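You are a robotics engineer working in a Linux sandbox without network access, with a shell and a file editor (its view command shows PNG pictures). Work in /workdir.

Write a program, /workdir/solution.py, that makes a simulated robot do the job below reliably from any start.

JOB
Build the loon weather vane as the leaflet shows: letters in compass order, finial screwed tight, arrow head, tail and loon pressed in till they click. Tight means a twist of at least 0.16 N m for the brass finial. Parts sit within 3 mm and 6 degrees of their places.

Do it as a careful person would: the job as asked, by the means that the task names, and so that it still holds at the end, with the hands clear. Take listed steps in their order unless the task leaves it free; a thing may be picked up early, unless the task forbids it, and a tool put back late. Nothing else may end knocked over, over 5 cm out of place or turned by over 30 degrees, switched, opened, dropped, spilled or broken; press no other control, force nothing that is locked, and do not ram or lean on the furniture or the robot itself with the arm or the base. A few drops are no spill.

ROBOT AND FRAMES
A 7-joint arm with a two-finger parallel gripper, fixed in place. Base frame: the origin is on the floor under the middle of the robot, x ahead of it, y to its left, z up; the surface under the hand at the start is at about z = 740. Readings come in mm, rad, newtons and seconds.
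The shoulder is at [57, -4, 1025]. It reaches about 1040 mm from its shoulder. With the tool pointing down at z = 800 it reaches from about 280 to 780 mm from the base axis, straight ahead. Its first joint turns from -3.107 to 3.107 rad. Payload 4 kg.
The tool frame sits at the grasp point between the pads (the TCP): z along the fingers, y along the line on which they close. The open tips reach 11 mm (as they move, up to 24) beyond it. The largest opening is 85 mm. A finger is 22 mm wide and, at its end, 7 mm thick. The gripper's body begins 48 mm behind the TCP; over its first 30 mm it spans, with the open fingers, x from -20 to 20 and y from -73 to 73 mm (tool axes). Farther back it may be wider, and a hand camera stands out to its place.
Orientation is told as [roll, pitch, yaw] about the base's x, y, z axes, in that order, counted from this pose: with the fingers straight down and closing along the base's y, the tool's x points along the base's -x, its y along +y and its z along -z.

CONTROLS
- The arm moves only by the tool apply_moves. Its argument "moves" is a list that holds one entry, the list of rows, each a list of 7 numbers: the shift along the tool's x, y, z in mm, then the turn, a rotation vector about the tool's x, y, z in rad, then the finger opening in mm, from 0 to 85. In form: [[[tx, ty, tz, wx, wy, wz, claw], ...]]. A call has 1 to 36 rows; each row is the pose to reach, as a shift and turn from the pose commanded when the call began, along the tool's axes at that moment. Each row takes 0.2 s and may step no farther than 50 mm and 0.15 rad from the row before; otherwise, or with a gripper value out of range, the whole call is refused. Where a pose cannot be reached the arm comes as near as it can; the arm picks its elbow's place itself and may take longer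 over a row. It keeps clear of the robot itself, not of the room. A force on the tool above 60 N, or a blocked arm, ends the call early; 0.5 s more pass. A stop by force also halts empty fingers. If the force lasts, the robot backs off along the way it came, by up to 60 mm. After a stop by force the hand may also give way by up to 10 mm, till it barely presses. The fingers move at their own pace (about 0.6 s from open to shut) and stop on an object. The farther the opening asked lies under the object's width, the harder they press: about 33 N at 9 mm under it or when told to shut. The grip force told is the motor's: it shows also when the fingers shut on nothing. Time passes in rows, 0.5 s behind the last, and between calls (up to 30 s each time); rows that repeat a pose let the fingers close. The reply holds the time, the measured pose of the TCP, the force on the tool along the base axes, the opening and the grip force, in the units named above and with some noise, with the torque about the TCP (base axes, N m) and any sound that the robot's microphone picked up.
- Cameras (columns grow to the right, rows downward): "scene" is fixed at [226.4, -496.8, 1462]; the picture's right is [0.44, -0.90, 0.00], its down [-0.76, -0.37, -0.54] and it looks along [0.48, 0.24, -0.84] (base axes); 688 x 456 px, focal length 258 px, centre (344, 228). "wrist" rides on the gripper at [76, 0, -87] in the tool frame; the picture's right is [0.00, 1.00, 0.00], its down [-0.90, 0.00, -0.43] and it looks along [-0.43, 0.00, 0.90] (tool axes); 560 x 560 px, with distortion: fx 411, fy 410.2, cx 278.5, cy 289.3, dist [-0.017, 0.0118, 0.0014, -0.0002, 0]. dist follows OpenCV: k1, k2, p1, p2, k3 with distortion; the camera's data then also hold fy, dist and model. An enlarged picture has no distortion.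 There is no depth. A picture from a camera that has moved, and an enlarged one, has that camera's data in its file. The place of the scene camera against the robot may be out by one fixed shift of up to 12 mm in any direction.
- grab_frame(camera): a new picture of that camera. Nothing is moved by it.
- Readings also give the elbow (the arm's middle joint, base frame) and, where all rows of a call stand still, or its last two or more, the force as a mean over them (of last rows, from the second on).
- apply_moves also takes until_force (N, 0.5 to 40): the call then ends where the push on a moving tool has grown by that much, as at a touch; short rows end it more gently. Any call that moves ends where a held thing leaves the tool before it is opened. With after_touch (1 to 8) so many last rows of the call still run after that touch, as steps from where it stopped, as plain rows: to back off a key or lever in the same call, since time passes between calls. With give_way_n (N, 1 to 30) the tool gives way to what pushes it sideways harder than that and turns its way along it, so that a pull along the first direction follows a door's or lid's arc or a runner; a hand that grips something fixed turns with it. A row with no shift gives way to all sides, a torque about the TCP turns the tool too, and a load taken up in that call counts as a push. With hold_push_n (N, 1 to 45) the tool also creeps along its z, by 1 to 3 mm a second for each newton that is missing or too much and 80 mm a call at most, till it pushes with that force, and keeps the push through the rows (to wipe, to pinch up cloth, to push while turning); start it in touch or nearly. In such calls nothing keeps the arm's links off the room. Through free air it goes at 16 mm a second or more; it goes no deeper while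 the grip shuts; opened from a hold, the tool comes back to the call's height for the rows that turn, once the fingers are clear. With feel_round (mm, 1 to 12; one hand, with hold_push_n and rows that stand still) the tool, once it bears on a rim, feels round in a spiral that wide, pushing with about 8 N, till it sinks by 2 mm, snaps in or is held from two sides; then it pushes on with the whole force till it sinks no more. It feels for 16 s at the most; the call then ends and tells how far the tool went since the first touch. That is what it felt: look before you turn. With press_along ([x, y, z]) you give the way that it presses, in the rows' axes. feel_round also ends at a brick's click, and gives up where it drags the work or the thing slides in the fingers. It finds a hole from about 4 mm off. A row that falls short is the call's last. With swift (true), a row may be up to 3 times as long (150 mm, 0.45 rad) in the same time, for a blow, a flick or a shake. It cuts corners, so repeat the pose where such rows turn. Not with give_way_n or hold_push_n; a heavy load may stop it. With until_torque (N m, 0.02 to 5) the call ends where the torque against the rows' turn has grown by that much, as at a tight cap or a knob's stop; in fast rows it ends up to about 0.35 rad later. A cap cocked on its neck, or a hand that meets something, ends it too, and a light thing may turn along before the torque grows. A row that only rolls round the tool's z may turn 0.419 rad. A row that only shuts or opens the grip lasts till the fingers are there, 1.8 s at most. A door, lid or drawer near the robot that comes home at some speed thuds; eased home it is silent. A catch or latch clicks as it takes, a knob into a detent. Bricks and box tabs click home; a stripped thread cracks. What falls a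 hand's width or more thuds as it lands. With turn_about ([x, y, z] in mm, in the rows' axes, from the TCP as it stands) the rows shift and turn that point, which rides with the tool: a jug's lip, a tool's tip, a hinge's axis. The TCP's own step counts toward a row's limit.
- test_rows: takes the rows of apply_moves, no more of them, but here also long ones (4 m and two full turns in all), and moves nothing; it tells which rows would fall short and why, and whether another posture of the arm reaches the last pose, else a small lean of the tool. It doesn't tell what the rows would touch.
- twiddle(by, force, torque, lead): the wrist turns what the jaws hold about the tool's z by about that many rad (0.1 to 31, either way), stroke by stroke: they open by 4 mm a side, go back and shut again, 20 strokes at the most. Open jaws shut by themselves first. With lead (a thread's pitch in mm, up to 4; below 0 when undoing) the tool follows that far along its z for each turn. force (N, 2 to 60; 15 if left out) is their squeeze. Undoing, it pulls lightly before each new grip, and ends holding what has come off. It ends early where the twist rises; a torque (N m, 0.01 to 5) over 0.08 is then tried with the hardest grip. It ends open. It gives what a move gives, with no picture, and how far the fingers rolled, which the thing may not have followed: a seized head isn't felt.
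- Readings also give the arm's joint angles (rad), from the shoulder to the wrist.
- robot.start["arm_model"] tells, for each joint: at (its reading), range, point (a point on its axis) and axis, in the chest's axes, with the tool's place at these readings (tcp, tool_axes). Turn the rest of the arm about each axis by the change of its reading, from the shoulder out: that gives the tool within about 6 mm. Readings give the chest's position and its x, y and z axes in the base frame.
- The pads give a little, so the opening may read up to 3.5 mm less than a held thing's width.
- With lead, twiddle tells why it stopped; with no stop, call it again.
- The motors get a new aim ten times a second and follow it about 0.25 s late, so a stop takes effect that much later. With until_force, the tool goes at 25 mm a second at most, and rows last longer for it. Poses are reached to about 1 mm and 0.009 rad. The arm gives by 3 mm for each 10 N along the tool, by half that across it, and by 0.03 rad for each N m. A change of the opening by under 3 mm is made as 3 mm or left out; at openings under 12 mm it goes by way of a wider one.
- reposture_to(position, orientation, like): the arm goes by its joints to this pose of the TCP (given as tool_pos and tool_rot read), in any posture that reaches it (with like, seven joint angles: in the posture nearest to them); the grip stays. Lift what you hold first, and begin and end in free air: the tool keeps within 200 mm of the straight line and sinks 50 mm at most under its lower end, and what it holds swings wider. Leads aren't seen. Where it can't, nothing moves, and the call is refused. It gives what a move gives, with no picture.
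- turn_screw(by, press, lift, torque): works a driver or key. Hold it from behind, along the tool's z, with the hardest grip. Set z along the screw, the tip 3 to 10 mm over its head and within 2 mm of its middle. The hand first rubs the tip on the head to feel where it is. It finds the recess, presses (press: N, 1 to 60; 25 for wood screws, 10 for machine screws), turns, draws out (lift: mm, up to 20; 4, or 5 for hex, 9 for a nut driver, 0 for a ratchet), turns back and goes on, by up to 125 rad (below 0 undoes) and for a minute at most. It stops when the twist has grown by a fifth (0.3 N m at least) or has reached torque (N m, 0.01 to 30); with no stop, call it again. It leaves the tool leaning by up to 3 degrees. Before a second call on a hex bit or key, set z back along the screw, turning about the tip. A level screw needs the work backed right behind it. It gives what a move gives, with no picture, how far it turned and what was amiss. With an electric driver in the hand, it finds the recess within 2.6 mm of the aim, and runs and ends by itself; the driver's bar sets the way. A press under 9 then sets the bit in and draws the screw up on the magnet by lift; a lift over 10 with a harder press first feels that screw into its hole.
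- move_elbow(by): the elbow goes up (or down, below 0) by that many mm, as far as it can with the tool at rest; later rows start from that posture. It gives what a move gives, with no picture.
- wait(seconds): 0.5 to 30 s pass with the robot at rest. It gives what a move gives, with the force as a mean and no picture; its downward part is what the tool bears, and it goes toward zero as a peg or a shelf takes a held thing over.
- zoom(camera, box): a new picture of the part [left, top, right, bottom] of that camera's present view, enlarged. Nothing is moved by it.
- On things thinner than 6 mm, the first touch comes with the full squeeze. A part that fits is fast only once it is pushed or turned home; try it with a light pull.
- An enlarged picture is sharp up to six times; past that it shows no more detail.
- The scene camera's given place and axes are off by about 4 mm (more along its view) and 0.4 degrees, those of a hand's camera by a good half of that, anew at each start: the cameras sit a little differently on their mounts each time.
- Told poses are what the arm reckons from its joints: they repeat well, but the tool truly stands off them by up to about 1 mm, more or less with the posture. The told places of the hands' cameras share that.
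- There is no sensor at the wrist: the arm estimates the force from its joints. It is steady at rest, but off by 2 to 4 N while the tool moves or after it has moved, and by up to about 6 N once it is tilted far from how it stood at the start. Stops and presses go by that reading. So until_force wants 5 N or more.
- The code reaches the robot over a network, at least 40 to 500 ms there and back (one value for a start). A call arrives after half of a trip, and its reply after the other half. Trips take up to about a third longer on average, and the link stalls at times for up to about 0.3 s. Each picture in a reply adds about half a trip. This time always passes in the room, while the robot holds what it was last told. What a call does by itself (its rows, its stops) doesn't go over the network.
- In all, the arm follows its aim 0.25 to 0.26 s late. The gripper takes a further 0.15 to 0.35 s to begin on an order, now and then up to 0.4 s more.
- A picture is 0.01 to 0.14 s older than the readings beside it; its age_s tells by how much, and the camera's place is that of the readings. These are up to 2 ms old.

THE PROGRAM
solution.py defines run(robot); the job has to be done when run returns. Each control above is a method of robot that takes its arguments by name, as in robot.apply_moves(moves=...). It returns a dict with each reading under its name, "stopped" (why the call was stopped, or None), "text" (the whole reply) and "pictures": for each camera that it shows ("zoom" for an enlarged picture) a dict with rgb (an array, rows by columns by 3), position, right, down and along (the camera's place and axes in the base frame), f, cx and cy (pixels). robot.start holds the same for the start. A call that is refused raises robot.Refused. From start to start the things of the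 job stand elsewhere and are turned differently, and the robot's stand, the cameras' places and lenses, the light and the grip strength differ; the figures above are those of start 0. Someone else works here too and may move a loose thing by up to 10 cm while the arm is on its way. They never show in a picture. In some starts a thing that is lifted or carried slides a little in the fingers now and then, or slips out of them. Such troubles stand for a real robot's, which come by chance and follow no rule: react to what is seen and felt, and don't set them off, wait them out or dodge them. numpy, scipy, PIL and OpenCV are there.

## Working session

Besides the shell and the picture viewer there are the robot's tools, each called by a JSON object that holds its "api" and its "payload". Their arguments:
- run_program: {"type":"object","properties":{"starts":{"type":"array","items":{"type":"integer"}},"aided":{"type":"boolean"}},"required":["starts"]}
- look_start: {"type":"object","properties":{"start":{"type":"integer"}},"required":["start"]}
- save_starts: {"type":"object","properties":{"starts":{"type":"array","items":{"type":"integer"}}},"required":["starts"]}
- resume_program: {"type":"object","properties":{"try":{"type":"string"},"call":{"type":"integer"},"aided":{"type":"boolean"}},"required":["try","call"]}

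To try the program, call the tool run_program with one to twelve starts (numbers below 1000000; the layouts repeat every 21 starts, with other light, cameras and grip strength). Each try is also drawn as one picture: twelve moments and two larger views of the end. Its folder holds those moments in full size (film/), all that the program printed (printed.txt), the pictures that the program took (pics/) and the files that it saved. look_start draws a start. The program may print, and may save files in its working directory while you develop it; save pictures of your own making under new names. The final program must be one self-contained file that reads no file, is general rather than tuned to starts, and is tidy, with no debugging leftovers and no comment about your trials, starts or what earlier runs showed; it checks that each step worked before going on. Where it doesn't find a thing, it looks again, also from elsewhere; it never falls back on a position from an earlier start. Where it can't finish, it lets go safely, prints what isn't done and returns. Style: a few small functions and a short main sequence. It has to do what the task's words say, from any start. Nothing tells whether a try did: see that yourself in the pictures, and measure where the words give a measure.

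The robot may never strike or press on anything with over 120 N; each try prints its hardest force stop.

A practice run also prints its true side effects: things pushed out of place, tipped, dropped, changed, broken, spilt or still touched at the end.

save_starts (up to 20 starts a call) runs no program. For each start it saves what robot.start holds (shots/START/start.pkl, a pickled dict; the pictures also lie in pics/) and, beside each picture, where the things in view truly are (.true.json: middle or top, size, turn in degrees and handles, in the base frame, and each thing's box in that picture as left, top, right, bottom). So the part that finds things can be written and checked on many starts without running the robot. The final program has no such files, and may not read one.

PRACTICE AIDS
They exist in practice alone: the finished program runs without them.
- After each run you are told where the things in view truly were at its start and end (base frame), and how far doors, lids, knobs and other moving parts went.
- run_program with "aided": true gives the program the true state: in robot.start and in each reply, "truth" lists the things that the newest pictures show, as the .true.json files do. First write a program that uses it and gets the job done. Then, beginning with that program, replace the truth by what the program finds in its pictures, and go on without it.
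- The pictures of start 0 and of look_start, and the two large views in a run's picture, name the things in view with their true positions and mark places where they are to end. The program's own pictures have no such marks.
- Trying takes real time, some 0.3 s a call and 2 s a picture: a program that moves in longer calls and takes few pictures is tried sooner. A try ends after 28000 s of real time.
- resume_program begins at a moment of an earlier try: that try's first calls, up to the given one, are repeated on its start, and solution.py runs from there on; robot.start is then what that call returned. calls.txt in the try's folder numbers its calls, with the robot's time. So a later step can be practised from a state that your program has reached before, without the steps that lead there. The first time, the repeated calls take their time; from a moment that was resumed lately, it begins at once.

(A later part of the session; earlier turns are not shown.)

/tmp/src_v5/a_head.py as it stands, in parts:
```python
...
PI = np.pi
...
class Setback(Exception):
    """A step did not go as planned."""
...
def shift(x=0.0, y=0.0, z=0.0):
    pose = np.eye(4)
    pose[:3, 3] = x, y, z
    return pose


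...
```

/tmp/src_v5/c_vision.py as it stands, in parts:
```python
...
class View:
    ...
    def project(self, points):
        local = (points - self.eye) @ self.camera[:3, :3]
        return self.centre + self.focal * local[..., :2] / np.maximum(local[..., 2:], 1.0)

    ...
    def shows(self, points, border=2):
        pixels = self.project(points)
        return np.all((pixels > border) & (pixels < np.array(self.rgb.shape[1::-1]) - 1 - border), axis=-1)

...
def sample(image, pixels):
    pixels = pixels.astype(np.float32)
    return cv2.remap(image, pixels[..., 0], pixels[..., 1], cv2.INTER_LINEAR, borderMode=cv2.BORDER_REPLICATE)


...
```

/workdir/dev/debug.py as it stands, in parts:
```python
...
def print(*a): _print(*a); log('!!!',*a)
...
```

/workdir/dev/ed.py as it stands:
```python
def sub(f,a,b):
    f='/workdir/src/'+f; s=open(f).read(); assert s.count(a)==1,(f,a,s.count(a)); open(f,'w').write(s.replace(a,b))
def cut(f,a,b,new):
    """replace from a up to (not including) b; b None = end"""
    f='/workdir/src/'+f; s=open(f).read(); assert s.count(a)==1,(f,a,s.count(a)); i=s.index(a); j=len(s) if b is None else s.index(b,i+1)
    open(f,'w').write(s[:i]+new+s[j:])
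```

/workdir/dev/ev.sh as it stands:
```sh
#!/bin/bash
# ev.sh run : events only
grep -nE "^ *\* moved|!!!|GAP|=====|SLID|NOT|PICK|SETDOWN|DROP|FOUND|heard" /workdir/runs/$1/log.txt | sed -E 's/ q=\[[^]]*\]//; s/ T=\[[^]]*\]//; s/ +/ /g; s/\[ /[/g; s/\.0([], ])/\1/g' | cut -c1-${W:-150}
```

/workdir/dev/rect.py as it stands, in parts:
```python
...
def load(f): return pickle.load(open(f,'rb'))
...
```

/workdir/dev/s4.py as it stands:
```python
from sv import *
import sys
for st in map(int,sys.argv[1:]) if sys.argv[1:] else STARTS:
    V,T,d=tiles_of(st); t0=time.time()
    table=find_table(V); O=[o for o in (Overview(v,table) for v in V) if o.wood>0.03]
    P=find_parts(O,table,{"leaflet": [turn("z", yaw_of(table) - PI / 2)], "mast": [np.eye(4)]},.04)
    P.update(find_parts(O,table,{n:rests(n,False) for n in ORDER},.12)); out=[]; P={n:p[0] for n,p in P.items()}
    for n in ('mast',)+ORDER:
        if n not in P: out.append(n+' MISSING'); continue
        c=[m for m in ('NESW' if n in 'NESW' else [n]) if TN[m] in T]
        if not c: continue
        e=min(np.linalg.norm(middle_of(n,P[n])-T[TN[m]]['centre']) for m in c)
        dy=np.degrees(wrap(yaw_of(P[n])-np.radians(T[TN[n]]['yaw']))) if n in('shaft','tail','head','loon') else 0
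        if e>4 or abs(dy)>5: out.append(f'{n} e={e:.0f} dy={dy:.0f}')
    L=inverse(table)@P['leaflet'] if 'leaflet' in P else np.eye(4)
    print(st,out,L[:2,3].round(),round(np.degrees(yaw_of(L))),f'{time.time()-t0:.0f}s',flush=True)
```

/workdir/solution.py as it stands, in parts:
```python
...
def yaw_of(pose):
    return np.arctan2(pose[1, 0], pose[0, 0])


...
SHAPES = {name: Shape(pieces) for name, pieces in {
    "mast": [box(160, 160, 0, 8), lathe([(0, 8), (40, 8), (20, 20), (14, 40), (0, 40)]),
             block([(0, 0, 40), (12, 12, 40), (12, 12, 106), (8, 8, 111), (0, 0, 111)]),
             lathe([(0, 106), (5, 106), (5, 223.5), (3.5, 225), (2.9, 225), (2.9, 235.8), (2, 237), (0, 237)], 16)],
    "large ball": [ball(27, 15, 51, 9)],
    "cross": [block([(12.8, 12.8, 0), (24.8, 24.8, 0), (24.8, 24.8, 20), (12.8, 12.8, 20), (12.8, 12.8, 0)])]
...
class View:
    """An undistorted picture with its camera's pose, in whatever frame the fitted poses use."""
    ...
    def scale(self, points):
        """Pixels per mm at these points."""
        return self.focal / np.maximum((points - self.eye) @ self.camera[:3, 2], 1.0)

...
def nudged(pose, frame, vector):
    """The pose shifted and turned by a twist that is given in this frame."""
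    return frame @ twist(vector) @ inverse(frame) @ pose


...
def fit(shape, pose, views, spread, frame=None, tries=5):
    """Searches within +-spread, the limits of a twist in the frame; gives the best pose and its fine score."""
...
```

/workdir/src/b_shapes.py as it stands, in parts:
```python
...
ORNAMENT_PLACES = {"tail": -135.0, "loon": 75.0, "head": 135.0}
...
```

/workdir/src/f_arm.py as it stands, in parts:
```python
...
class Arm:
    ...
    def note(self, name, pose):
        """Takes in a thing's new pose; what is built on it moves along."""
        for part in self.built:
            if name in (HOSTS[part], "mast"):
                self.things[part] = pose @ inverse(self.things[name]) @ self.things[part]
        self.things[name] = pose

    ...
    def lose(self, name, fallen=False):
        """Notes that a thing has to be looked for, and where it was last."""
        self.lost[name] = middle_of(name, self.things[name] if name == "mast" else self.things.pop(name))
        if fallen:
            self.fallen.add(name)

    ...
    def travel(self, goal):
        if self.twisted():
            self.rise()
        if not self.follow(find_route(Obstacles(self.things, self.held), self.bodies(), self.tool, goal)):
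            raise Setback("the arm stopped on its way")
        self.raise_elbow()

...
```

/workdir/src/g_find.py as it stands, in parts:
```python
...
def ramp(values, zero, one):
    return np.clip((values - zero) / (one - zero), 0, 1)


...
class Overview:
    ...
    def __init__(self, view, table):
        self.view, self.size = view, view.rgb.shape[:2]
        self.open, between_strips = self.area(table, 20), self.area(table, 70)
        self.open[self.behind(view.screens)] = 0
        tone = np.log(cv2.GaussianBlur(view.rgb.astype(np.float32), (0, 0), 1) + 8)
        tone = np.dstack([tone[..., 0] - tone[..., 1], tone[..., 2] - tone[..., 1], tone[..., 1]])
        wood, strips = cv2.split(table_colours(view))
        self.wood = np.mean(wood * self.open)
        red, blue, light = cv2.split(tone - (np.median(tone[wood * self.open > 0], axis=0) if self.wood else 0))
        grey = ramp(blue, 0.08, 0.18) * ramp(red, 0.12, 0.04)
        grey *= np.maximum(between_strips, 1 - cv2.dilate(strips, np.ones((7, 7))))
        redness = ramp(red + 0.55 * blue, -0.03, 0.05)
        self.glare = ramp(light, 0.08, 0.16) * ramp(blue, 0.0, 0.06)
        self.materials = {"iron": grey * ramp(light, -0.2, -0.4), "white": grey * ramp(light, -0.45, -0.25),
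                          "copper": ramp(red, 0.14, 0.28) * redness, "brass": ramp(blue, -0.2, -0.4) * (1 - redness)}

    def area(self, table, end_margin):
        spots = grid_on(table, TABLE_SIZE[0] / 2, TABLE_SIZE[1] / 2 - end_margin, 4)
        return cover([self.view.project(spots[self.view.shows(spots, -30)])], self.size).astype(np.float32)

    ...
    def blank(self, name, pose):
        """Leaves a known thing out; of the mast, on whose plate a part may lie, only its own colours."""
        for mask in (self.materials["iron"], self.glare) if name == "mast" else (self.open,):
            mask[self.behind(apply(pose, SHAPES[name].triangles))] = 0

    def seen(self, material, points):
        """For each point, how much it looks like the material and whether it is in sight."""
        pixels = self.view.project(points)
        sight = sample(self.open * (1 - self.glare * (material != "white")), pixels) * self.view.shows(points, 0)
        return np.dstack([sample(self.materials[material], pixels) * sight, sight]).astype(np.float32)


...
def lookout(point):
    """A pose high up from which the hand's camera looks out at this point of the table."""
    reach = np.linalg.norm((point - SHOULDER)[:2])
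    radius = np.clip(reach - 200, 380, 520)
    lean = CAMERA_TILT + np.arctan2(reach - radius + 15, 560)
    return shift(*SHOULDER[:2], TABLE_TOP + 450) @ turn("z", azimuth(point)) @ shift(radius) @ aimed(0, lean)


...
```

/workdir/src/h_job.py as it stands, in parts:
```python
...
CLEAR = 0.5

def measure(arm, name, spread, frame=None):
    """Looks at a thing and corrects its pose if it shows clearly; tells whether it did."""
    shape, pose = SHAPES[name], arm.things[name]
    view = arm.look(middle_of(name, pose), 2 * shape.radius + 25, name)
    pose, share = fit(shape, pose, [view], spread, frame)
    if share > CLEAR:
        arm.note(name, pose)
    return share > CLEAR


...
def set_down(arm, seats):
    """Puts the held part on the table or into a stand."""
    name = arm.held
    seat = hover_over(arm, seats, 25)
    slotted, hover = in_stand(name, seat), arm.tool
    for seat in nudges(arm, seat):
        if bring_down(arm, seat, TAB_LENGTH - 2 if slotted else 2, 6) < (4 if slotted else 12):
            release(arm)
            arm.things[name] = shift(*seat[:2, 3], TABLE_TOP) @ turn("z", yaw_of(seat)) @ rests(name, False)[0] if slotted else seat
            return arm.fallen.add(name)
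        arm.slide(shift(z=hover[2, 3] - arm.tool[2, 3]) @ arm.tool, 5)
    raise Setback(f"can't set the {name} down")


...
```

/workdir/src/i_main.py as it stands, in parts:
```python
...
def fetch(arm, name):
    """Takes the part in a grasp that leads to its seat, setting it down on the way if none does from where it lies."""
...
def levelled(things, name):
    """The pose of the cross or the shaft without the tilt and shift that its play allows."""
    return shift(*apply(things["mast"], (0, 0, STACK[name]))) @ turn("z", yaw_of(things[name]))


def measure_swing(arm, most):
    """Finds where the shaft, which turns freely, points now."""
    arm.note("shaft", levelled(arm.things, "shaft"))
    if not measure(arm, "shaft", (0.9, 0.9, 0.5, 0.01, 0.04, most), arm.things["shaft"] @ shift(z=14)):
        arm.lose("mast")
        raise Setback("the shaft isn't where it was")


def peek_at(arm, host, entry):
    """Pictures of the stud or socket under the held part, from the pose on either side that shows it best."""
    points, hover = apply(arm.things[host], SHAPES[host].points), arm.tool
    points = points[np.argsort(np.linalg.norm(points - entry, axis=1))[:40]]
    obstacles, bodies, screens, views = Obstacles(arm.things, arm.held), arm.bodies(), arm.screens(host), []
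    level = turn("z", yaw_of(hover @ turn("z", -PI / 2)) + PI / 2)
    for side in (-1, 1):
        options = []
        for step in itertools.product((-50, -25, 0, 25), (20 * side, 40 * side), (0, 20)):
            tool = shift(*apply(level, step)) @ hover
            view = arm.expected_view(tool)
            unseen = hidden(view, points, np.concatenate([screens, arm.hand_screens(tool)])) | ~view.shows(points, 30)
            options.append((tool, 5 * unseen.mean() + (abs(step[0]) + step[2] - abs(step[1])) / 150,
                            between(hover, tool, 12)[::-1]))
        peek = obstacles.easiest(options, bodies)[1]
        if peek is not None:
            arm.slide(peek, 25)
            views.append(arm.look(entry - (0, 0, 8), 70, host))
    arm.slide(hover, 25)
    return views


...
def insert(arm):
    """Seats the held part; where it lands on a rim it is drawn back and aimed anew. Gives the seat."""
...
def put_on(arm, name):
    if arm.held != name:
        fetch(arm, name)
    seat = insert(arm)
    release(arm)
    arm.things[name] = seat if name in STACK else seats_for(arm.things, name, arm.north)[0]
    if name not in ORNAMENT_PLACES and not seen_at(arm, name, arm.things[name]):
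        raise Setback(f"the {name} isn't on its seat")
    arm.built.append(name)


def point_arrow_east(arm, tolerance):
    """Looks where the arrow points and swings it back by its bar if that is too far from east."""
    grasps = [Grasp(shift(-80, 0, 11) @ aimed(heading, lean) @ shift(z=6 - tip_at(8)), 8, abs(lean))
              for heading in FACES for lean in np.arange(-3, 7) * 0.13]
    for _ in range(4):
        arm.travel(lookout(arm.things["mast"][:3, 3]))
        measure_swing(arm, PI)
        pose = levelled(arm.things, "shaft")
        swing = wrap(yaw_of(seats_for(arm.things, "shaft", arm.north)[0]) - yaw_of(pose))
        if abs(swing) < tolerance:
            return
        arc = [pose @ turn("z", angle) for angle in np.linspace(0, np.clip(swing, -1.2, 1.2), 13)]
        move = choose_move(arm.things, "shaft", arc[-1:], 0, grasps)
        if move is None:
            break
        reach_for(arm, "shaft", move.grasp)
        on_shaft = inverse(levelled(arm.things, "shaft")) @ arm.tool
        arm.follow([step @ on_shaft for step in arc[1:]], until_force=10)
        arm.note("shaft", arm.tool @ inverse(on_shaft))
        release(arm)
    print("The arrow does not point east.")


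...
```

View /tmp/m.png

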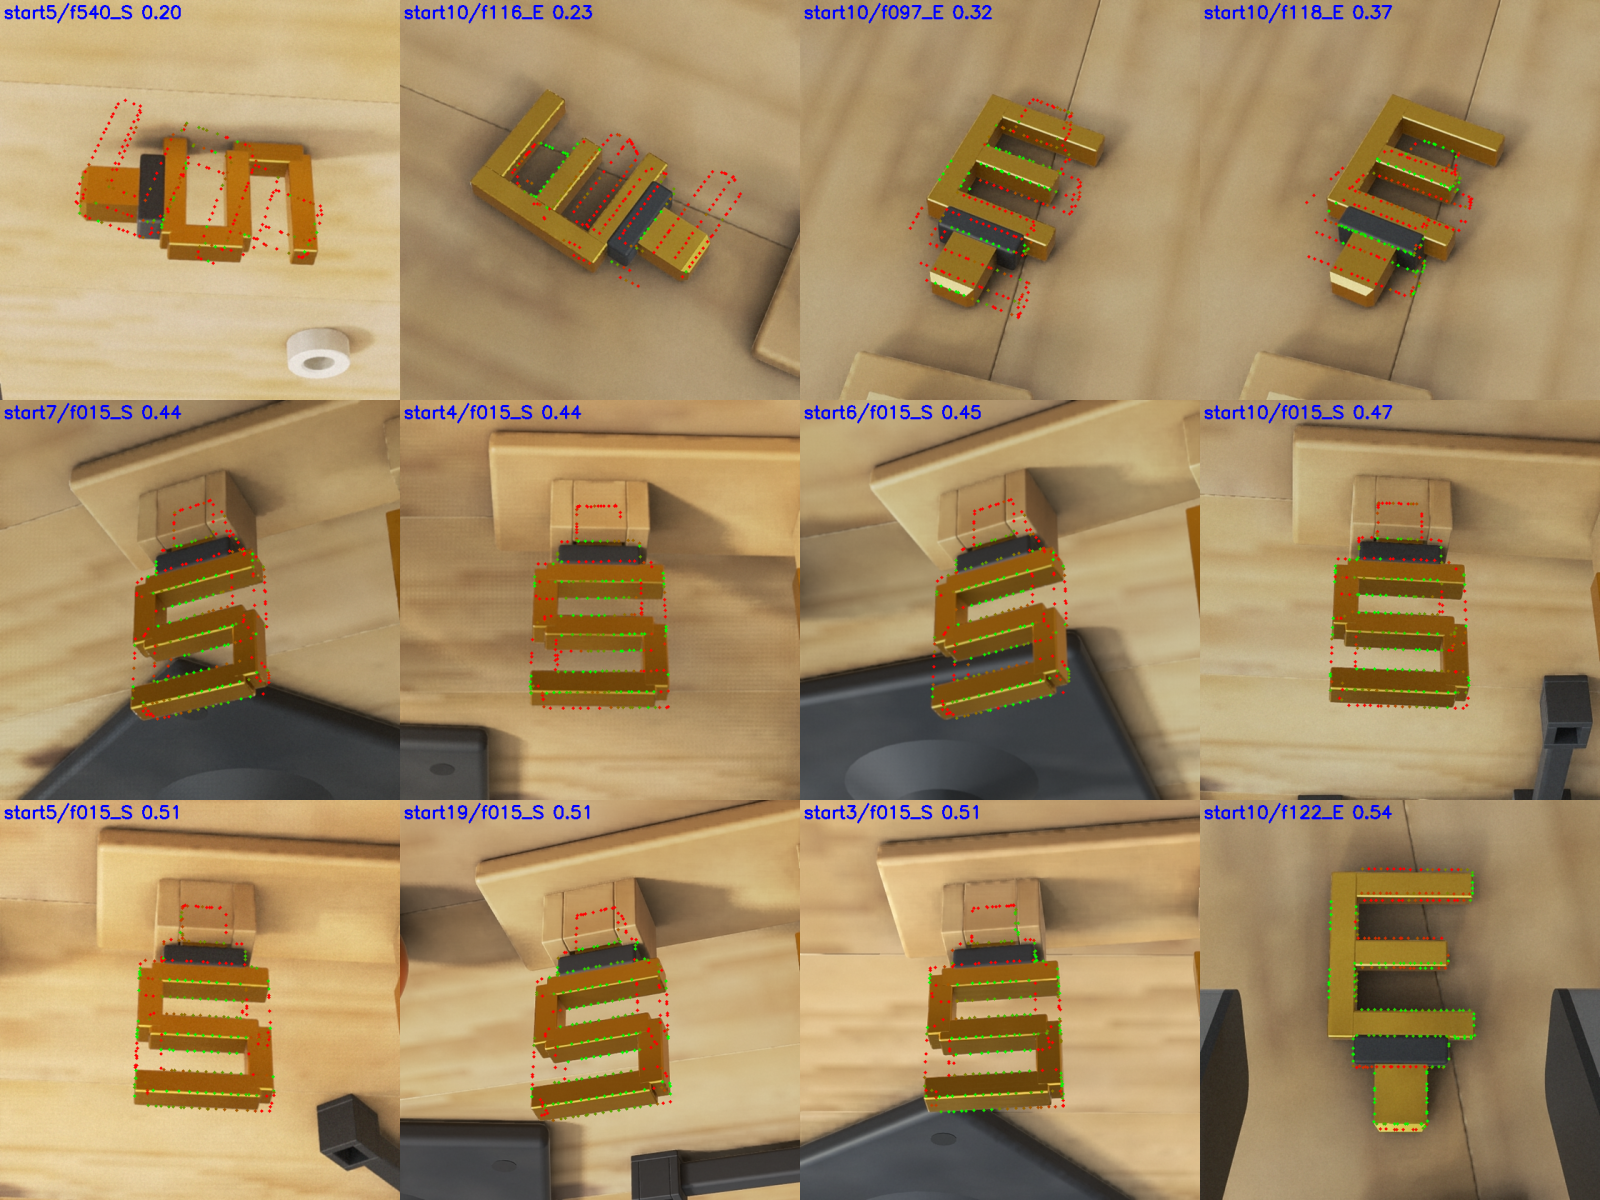

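```bash
cd /workdir; export OMP_NUM_THREADS=1 OPENBLAS_NUM_THREADS=1
cat > /tmp/e.py <<'EOF'
import sys; sys.path.insert(0,'dev')
from ed import *
sub('h_job.py','< (4 if slotted else 12)','< (1 if slotted else 12)')
sub('i_main.py','''    if arm.held != name:
        fetch(arm, name)
''','''    if arm.held != name:
        if name in ORNAMENT_PLACES:
            point_arrow_east(arm, 0.3)
        fetch(arm, name)
''')
cut('i_main.py','def measure_swing','def peek_at','')
sub('i_main.py','''def point_arrow_east''','''def measure_swing(arm):
    """Finds where the shaft, which turns freely, points now; gives its level pose."""
    arm.travel(lookout(arm.things["mast"][:3, 3]))
    arm.note("shaft", levelled(arm.things, "shaft"))
    if not measure(arm, "shaft", (0.9, 0.9, 0.5, 0.01, 0.04, PI), arm.things["shaft"] @ shift(z=14)):
        arm.lose("mast")
        raise Setback("the shaft isn't where it was")
    return levelled(arm.things, "shaft")


def point_arrow_east''')
sub('i_main.py','''        arm.travel(lookout(arm.things["mast"][:3, 3]))
        measure_swing(arm, PI)
        pose = levelled(arm.things, "shaft")
''','''        pose = measure_swing(arm)
''')
EOF
python /tmp/e.py; dev/build.sh; cd dev; cat sv.py | head -30; /usr/bin/time -v python s4.py 1 2>&1 | egrep "Maximum res|^1 |Elapsed|Error"
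```

```text
1831 solution.py
from lay import *
def mosaic(v,k):
    T=[View(cv2.imdecode(t[0],1),np.eye(4),t[1],(t[2]-.5,t[3]-.5)) for t in v['tiles']]; n=int(len(T)**.5)
    # equalise exposure from the seams
    A=[np.r_[np.ones(n*n)]*.1]; b=[np.zeros(3)]
    L=[np.log(t.rgb.astype(np.float32)+1) for t in T]
    for i in range(n):
        for j in range(n):
            a=i*n+j
            if j+1<n: r=np.zeros(n*n); r[a]=1; r[a+1]=-1; A.append(r); b.append(np.median(L[a+1][:,0]-L[a][:,-1],0))
            if i+1<n: r=np.zeros(n*n); r[a]=1; r[a+n]=-1; A.append(r); b.append(np.median(L[a+n][0]-L[a][-1],0))
    g=np.exp(np.linalg.lstsq(np.array(A),np.array(b),rcond=None)[0])
    f=T[4].focal; c=T[4].centre+560; N=560*n
    u=np.stack(np.meshgrid(np.arange(N),np.arange(N)),-1); ray=(u-c)/f
    im=np.zeros((N,N,3),np.float32); best=np.full((N,N),-1e9)
    for t,gg in zip(T,g):
        px=t.centre+t.focal*ray; m=np.minimum(px,559-px).min(-1); ok=m>best
        im[ok]=(sample(t.rgb,px)*gg)[ok]; best=np.maximum(best,m)
    return np.clip(im,0,255).astype(np.uint8),f,c
def survey_of(st,k=1):
    f=sorted(glob.glob(f'/workdir/runs/*_start{st}/survey.pkl'))[-1]; cache=f[:-4]+'_m.pk'
    if not os.path.exists(cache):
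        d=pickle.load(open(f,'rb'))
        for v in d['views']: v['m']=mosaic(v,3); del v['tiles']
        pickle.dump(d,open(cache,'wb'))
    d=pickle.load(open(cache,'rb')); V=[]
    for v in d['views']:
        im,f_,c=v['m']; s=k/3
        if s!=1: im=cv2.resize(im,None,fx=s,fy=s,interpolation=cv2.INTER_AREA)
        w=View(im,v['camera'],f_*s,(c+.5)*s-.5); w.screens=apply(v['tool'],fingers_at(85).triangles); w.hand=[apply(v['tool'],g) for g in fingers_at(85).groups]; V.append(w)
```

```bash
cd /workdir; grep -nE "shaft q=" runs/024_start{3,4,5,6,7,10,19}/log.txt | sed -E 's/ +/ /g; s/runs.024_//; s/log.txt:[0-9]+://; s/ d=.*at=/ at=/' | awk '{print $1,$2,$4}' | tr '\n' ' ' | fold -w 200 | head -30
```

```text
start3/ fit002 q=0.67 start3/ fit003 q=0.59 start3/ fit116 q=0.85 start3/ fit117 q=0.85 start3/ fit118 q=0.73 start3/ fit119 q=0.83 start3/ fit120 q=0.85 start3/ fit122 q=0.84 start3/ fit123 q=0.75 st
art3/ fit124 q=0.81 start3/ fit157 q=0.84 start3/ fit159 q=0.62 start3/ fit166 q=0.56 start3/ fit168 q=0.27 start3/ fit169 q=0.87 start3/ fit171 q=0.60 start3/ fit173 q=0.27 start3/ fit176 q=0.75 star
t3/ fit181 q=0.94 start3/ fit182 q=0.82 start3/ fit185 q=0.81 start3/ fit190 q=0.00 start3/ fit191 q=0.87 start3/ fit193 q=0.58 start3/ fit195 q=0.45 start3/ fit198 q=0.72 start3/ fit203 q=0.82 start3
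/ fit205 q=0.79 start3/ fit212 q=0.76 start3/ fit214 q=0.64 start3/ fit217 q=0.82 start4/ fit006 q=0.72 start4/ fit007 q=0.61 start4/ fit118 q=0.80 start4/ fit119 q=0.80 start4/ fit120 q=0.72 start4/ 
fit121 q=0.76 start4/ fit122 q=0.75 start4/ fit124 q=0.74 start4/ fit125 q=0.76 start4/ fit126 q=0.82 start4/ fit159 q=0.73 start4/ fit161 q=0.78 start4/ fit165 q=0.71 start4/ fit167 q=0.81 start4/ fi
t171 q=0.67 start4/ fit173 q=0.76 start4/ fit177 q=0.71 start4/ fit179 q=0.78 start4/ fit183 q=0.68 start4/ fit185 q=0.80 start4/ fit192 q=0.95 start4/ fit194 q=0.70 start4/ fit201 q=0.63 start4/ fit2
03 q=0.61 start4/ fit206 q=0.64 start5/ fit004 q=0.61 start5/ fit005 q=0.55 start5/ fit617 q=0.84 start5/ fit618 q=0.82 start5/ fit619 q=0.74 start5/ fit620 q=0.77 start5/ fit621 q=0.79 start5/ fit623
 q=0.80 start5/ fit624 q=0.81 start5/ fit625 q=0.80 start5/ fit653 q=0.83 start5/ fit655 q=0.70 start5/ fit662 q=0.84 start5/ fit664 q=0.80 start5/ fit671 q=0.77 start5/ fit673 q=0.73 start5/ fit676 q
=0.56 start6/ fit002 q=0.60 start6/ fit003 q=0.52 start6/ fit116 q=0.80 start6/ fit117 q=0.78 start6/ fit118 q=0.68 start6/ fit119 q=0.83 start6/ fit120 q=0.85 start6/ fit122 q=0.86 start6/ fit123 q=0
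.86 start6/ fit124 q=0.78 start6/ fit148 q=0.64 start6/ fit151 q=0.64 start6/ fit165 q=0.76 start6/ fit167 q=0.70 start6/ fit174 q=0.65 start6/ fit176 q=0.52 start6/ fit180 q=0.17 start6/ fit181 q=0.6
3 start6/ fit183 q=0.16 start6/ fit186 q=0.61 start6/ fit191 q=0.00 start6/ fit192 q=0.62 start6/ fit194 q=0.00 start7/ fit006 q=0.67 start7/ fit007 q=0.59 start7/ fit117 q=0.83 start7/ fit118 q=0.83 
start7/ fit119 q=0.69 start7/ fit120 q=0.79 start7/ fit121 q=0.79 start7/ fit123 q=0.78 start7/ fit124 q=0.76 start7/ fit125 q=0.79 start7/ fit126 q=0.78 start7/ fit128 q=0.79 start7/ fit129 q=0.80 st
art7/ fit130 q=0.75 start7/ fit163 q=0.77 start7/ fit165 q=0.61 start7/ fit172 q=0.70 start7/ fit174 q=0.35 start7/ fit175 q=0.55 start7/ fit177 q=0.00 start7/ fit180 q=0.51 start7/ fit185 q=0.49 star
t7/ fit186 q=0.55 start7/ fit188 q=0.00 start10/ fit004 q=0.67 start10/ fit005 q=0.61 start10/ fit190 q=0.86 start10/ fit191 q=0.84 start10/ fit192 q=0.75 start10/ fit193 q=0.68 start10/ fit194 q=0.69
 start10/ fit195 q=0.66 start10/ fit196 q=0.61 start10/ fit197 q=0.63 start10/ fit198 q=0.59 start10/ fit199 q=0.51 start10/ fit200 q=0.53 start10/ fit201 q=0.51 start10/ fit202 q=0.43 start10/ fit203
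 q=0.44 start10/ fit204 q=0.43 start10/ fit205 q=0.42 start10/ fit206 q=0.43 start10/ fit207 q=0.40 start10/ fit208 q=0.46 start10/ fit209 q=0.47 start10/ fit210 q=0.46 start10/ fit211 q=0.85 start10/
 fit212 q=0.83 start10/ fit213 q=0.74 start10/ fit214 q=0.83 start10/ fit215 q=0.84 start10/ fit217 q=0.84 start10/ fit218 q=0.86 start10/ fit219 q=0.82 start10/ fit247 q=0.81 start10/ fit249 q=0.63 s
tart10/ fit256 q=0.95 start10/ fit258 q=0.70 start10/ fit265 q=0.89 start10/ fit267 q=0.63 start10/ fit270 q=0.72 start19/ fit008 q=0.68 start19/ fit009 q=0.61 start19/ fit121 q=0.63 start19/ fit122 q
=0.72 start19/ fit123 q=0.84 start19/ fit124 q=0.87 start19/ fit125 q=0.85 start19/ fit127 q=0.86 start19/ fit128 q=0.84 start19/ fit129 q=0.75 start19/ fit157 q=0.70 start19/ fit181 q=0.83 start19/ f
it183 q=0.74 start19/ fit190 q=0.96 start19/ fit192 q=0.78 start19/ fit196 q=0.00 start19/ fit197 q=0.65 start19/ fit199 q=0.55 start19/ fit201 q=0.80 start19/ fit208 q=0.67 start19/ fit210 q=0.67 sta
rt19/ fit213 q=0.65 
```

```bash
cd /workdir; export OMP_NUM_THREADS=1 OPENBLAS_NUM_THREADS=1; cat dev/fm.py; python - <<'EOF'
import glob,pickle,numpy as np,sys
sys.path.insert(0,'.')
import solution as B
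for f in sorted(glob.glob('runs/024_*/f*_shaft.pkl')):
    d=pickle.load(open(f,'rb'))
    if d['spread'][5]>3: print(f[9:-10],end=' ')
EOF
```

```text
# fm.py run:fit ...  -> /tmp/m.png
import cv2,glob,sys,numpy as np
T=[]
for a in sys.argv[1:]:
    r,n=a.split(':'); im=cv2.imread(glob.glob(f'/workdir/runs/{r}/f{int(n):03d}_*.jpg')[0])
    for k in range(im.shape[1]//560):
        t=cv2.resize(im[:,560*k:560*k+560],(360,360),interpolation=cv2.INTER_AREA); cv2.putText(t,a[-9:],(4,14),0,.45,(0,0,255),1); T.append(t)
T+=[T[0]*0]*(-len(T)%3 if len(T)>3 else 0); cv2.imwrite('/tmp/m.png',np.concatenate([np.concatenate(T[i:i+3],1) for i in range(0,len(T),3)]))
start10/f270 start19/f157 start19/f197 start19/f213 start3/f169 start3/f176 start3/f182 start3/f185 start3/f191 start3/f198 start3/f217 start4/f206 start5/f676 start6/f148 start6/f151 start6/f181 start6/f186 start6/f192 start7/f175 start7/f180 start7/f186 
```

```bash
cd /workdir; python dev/fm.py 024_start7:175 024_start7:180 024_start7:185 024_start7:186 024_start5:676 024_start3:195 024_start6:176 024_start19:199; grep -hE "fit(175|180|185|186) " runs/024_start7/log.txt | sed -E 's/ +/ /g' | cut -c1-200;  grep -hE "fit(676) " runs/024_start5/log.txt | sed -E 's/ +/ /g'| cut -c1-200
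```

```text
 fit175 shaft q=0.55 d=[-0.01 0.07 -0.03] w=[ 0.01 2.14 -5.31] at=[447.76 526.96 940.97] yaw=-101.8 true=[448.0, 528.0, 942.0] -102.0 2
 fit180 shaft q=0.51 d=[ 0.13 0.3 -0.01] w=[0.1 2.16 0.33] at=[446.97 526.92 940.99] yaw=-101.5 true=[448.0, 528.0, 942.0] -102.0 2
 fit185 shaft q=0.49 d=[-0.01 0.01 0. ] w=[ 0. 1.02 -0.48] at=[446.72 527.12 941. ] yaw=-102.0 true=[448.0, 528.0, 942.0] -102.0 2
 fit186 shaft q=0.55 d=[-0.1 0.28 0.01] w=[ 0.2 2.23 -0.08] at=[447.62 526.74 941.01] yaw=-101.8 true=[448.0, 528.0, 942.0] -102.0 2
 fit676 shaft q=0.56 d=[ 0.04 -0.14 -0.02] w=[ 0.07 -0.82 0.32] at=[ 642.44 -296.87 941.76] yaw=-130.3 true=[642.0, -297.0, 941.0] -130.0 0
```

View /tmp/m.png

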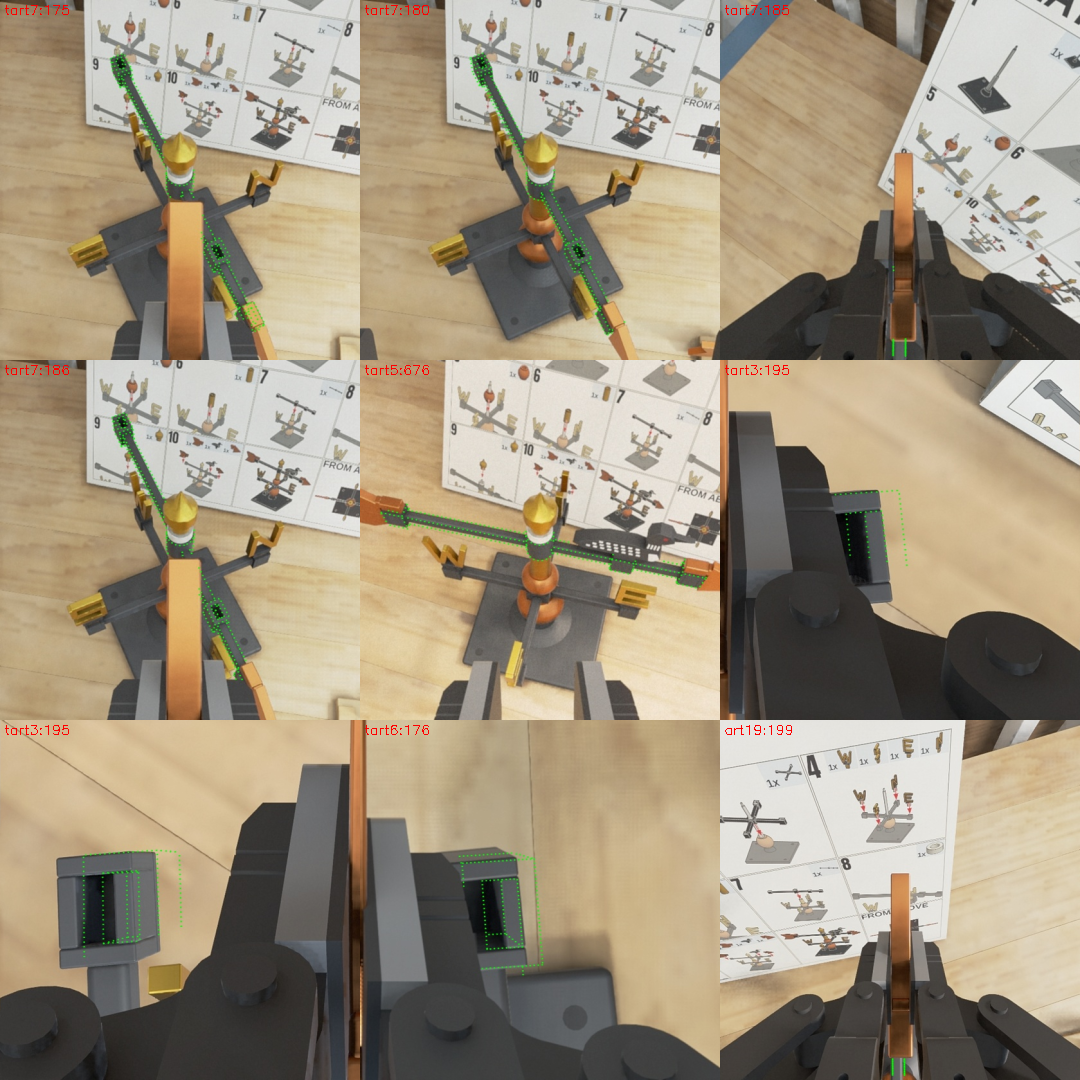

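```bash
cd /workdir; export OMP_NUM_THREADS=1 OPENBLAS_NUM_THREADS=1; grep -hE "fit(191|193|195) " runs/024_start3/log.txt | sed -E 's/ +/ /g' | cut -c1-200;  grep -hE "fit(167|174|176) " runs/024_start6/log.txt | sed -E 's/ +/ /g'| cut -c1-200
python - <<'EOF'
import glob,pickle,numpy as np,sys,cv2,time
sys.path.insert(0,'.')
import solution as B
for f in sorted(glob.glob('runs/024_*/f*_shaft.pkl')):
    d=pickle.load(open(f,'rb'))
    if d['spread'][5]>3:
        v=d['views'][0]; V=B.View(cv2.imdecode(v[0],1),*v[1:4]); V.screens,V.focus,V.depth=v[4].astype(float),v[5],v[6]
        r=[B.fit(B.SHAPES['shaft'],B.nudged(d['result'],d['frame'],(0,0,0,0,0,a)),[V],(0.9, 0.9, 0.5, 0.01, 0.04,.4),d['frame']) for a in (0,np.pi,np.pi/2)]
        print(f[9:-10],[round(float(x[1]),2) for x in r],round(np.degrees(B.yaw_of(r[0][0])),1),d['truth']['yaw'],round(float(V.scale(d['frame'][:3,3])),2))
EOF
```

```text
 fit191 shaft q=0.87 d=[-0.39 -0.47 0.07] w=[0.17 1.76 0.01] at=[583.38 379.87 941.07] yaw=-142.4 true=[583.0, 379.0, 942.0] -142.0 2
 fit193 shaft q=0.58 d=[-0.1 -0.32 -0.01] w=[ 0.11 -1.71 -5.14] at=[583.24 379.57 940.99] yaw=-147.5 true=[583.0, 379.0, 942.0] -142.0 2
 fit195 shaft q=0.45 d=[-0.64 -0.05 0.01] w=[ 0.11 -1.56 3.75] at=[582.85 378.87 941.01] yaw=-143.8 true=[583.0, 379.0, 942.0] -142.0 2
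 fit167 shaft q=0.70 d=[ 0.37 -0.24 -0.01] w=[ 0.04 -0. -0.04] at=[ 656.36 -330.58 941.54] yaw=-131.5 true=[657.0, -331.0, 941.0] -132.0 0
 fit174 shaft q=0.65 d=[-0.01 -0.14 -0. ] w=[-0.01 -0.6 -5.28] at=[ 656.69 -330.35 941.56] yaw=-136.8 true=[657.0, -330.0, 942.0] -131.0 2
 fit176 shaft q=0.52 d=[-1.6 -0.01 0. ] w=[-0.06 0.34 3.71] at=[ 655.63 -331.56 941.56] yaw=-133.1 true=[657.0, -330.0, 942.0] -131.0 2
start10/f270 [0.72, 0.59, 0.2] 152.7 153.0 1.76
start19/f157 [0.72, 0.63, 0.22] 117.9 118.0 1.76
start19/f197 [0.68, 0.5, 0.18] 117.4 118.0 1.76
start19/f213 [0.65, 0.57, 0.2] 116.8 117.0 1.76
start3/f169 [0.87, 0.65, 0.17] -142.3 -142.0 1.76
start3/f176 [0.75, 0.55, 0.17] -142.2 -142.0 1.76
start3/f182 [0.83, 0.54, 0.16] -142.5 -142.0 1.76
start3/f185 [0.81, 0.63, 0.19] -142.2 -142.0 1.76
start3/f191 [0.86, 0.66, 0.2] -142.4 -142.0 1.76
start3/f198 [0.76, 0.57, 0.2] -142.3 -142.0 1.76
start3/f217 [0.83, 0.65, 0.18] -142.0 -142.0 1.76
start4/f206 [0.64, 0.53, 0.22] 174.1 174.0 1.76
start5/f676 [0.56, 0.48, 0.34] -130.4 -130.0 1.76
start6/f148 [0.64, 0.55, 0.27] -131.7 -132.0 1.76
start6/f151 [0.64, 0.43, 0.26] -131.8 -132.0 1.76
start6/f181 [0.63, 0.48, 0.31] -130.7 -131.0 1.76
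start6/f186 [0.62, 0.44, 0.28] -130.9 -131.0 1.76
start6/f192 [0.62, 0.44, 0.26] -130.7 -131.0 1.76
start7/f175 [0.54, 0.48, 0.24] -101.8 -102.0 1.76
start7/f180 [0.55, 0.4, 0.25] -101.8 -102.0 1.76
start7/f186 [0.56, 0.46, 0.23] -101.8 -102.0 1.76
```

```bash
cd /workdir/dev; export OMP_NUM_THREADS=1 OPENBLAS_NUM_THREADS=1; cat > /tmp/mem.py <<'EOF'
import sys,resource,runpy
sys.argv=['s4.py','1']; sys.path.insert(0,'.')
runpy.run_path('s4.py',run_name='__main__')
print(resource.getrusage(resource.RUSAGE_SELF).ru_maxrss/1024,'MB')
EOF
python /tmp/mem.py 2>&1 | tail -3
```

```text
1 [] [216. -70.] -90 43s
665.7734375 MB
```

```bash
cd /workdir; export OMP_NUM_THREADS=1 OPENBLAS_NUM_THREADS=1
cat > /tmp/e.py <<'EOF'
import sys; sys.path.insert(0,'dev')
from ed import *
sub('h_job.py','def measure(arm, name, spread, frame=None):','def measure(arm, name, spread, frame=None, least=CLEAR):')
sub('h_job.py','''    if share > CLEAR:
        arm.note(name, pose)
    return share > CLEAR''','''    if share > least:
        arm.note(name, pose)
    return share > least''')
sub('i_main.py','''arm.things["shaft"] @ shift(z=14)):''','''arm.things["shaft"] @ shift(z=14), 0.4):''')
sub('g_find.py','''        self.glare = ramp(light, 0.08, 0.16) * ramp(blue, 0.0, 0.06)
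        self.materials = {"iron": grey * ramp(light, -0.2, -0.4), "white": grey * ramp(light, -0.45, -0.25),
                          "copper": ramp(red, 0.14, 0.28) * redness, "brass": ramp(blue, -0.2, -0.4) * (1 - redness)}
''','''        materials = {"iron": grey * ramp(light, -0.2, -0.4), "white": grey * ramp(light, -0.45, -0.25),
                     "copper": ramp(red, 0.14, 0.28) * redness, "brass": ramp(blue, -0.2, -0.4) * (1 - redness),
                     "glare": ramp(light, 0.08, 0.16) * ramp(blue, 0.0, 0.06)}
        self.materials = {material: np.uint8(255 * likeness) for material, likeness in materials.items()}
''')
sub('g_find.py','''-30)])], self.size).astype(np.float32)''','''-30)])], self.size)''')
sub('g_find.py','''(self.materials["iron"], self.glare) if''','''(self.materials["iron"], self.materials["glare"]) if''')
sub('g_find.py','''        pixels = self.view.project(points)
        sight = sample(self.open * (1 - self.glare * (material != "white")), pixels) * self.view.shows(points, 0)
        return np.dstack([sample(self.materials[material], pixels) * sight, sight]).astype(np.float32)''','''        pixels, clear = self.view.project(points), 255 - self.materials["glare"] * (material != "white")
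        sight = sample(self.open * clear, pixels) / 255 * self.view.shows(points, 0)
        return np.dstack([sample(self.materials[material], pixels) / 255 * sight, sight]).astype(np.float32)''')
EOF
python /tmp/e.py; dev/build.sh; (cd dev; python /tmp/mem.py 2>&1 | tail -3); W=170 dev/ev.sh 024_start5 | sed -n 1,75p | grep -v "PICK\|GAP" | head -70
```

```text
1832 solution.py
1 [] [216. -70.] -90 38s
511.796875 MB
2:===== stock cpu=3
12:===== find_lost ['leaflet', 'mast', 'large ball', 'cross', 'W', 'S', 'E', 'N', 'small ball', 'sleeve', 'shaft', 'ring', 'finial', 'head', 'tail', 'loon'] fallen set() 
87: FOUND {'leaflet': [805.8, -481, 873.1], 'mast': [642.2, -296.4, 858.5], 'large ball': [238.4, -382.1, 765.5], 'cross': [824, -65.5, 750], 'W': [693.9, 78.4, 780.8], '
88:===== large ball cpu=107
128:===== cross cpu=113
161:===== W cpu=123
189: * moved cross [642, -297, 841] -40 1 -> [642, -297, 842] -40 3
193: * moved W [706, -222, 862] -130 0 -> [707, -221, 862] -130 3
196:===== S cpu=127
207: * moved N [643, 29, 780] -135 0 -> [647, 32, 782] -135 12
209:!!! Setback: the S slipped out of the fingers
210:===== stock cpu=128
217:===== find_lost ['S'] fallen {'S'} cpu=130
254: FOUND {} left ['S']
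257:===== find_lost ['S'] fallen {'S'} cpu=141
299: FOUND {} left ['S']
302:===== find_lost ['S'] fallen {'S'} cpu=154
338: FOUND {} left ['S']
341:===== find_lost ['S'] fallen {'S'} cpu=166
343: FOUND {} left ['S']
346:===== find_lost ['S'] fallen {'S'} cpu=170
392: FOUND {} left ['S']
393:!!! Setback: can't find the S
394:===== stock cpu=182
399:===== find_lost ['S'] fallen {'S'} cpu=185
440: FOUND {} left ['S']
443:===== find_lost ['S'] fallen {'S'} cpu=198
485: FOUND {} left ['S']
488:===== find_lost ['S'] fallen {'S'} cpu=208
516: FOUND {} left ['S']
519:===== find_lost ['S'] fallen {'S'} cpu=218
521: FOUND {} left ['S']
524:===== find_lost ['S'] fallen {'S'} cpu=222
572: FOUND {} left ['S']
573:!!! Setback: can't find the S
574:===== stock cpu=235
579:===== find_lost ['S'] fallen {'S'} cpu=238
613: FOUND {} left ['S']
616:===== find_lost ['S'] fallen {'S'} cpu=252
652: FOUND {} left ['S']
655:===== find_lost ['S'] fallen {'S'} cpu=263
683: FOUND {} left ['S']
686:===== find_lost ['S'] fallen {'S'} cpu=275
688: FOUND {} left ['S']
691:===== find_lost ['S'] fallen {'S'} cpu=278
737: FOUND {} left ['S']
738:!!! Setback: can't find the S
739:===== stock cpu=289
744:===== find_lost ['S'] fallen {'S'} cpu=291
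779: FOUND {'S': [611.1, -0.6, 772.8]} left []
780:===== S cpu=302
789: * moved S [611, -3, 775] 42 98 -> [611, -3, 775] 29 97
791: SLID d=[-4.33 -0.05 1.09] w=[-0.01 16.66 0. ] belief=[-16.06 -0.05 14.77]
793: * moved N [647, 32, 782] -135 12 -> [644, 30, 781] -135 2
795:SETDOWN S [126.64 -534.29 762.7 ] False
797: * moved N [644, 30, 781] -135 2 -> [644, 29, 780] -135 0
799: SLID d=[-0.18 -0.03 3.19] w=[-0. -17.98 0.01] belief=[-16.32 -0.09 12.87]
808: * moved S [142, -519, 760] 26 96 -> [142, -519, 757] -134 90
814:!!! Setback: the S isn't where it was
815:===== stock cpu=312
822:===== find_lost ['S'] fallen {'S'} cpu=314
858: FOUND {'S': [142.1, -519.1, 757]} left []
859:===== S cpu=325
868: * moved S [142, -519, 757] -134 90 -> [143, -519, 757] -44 90
```

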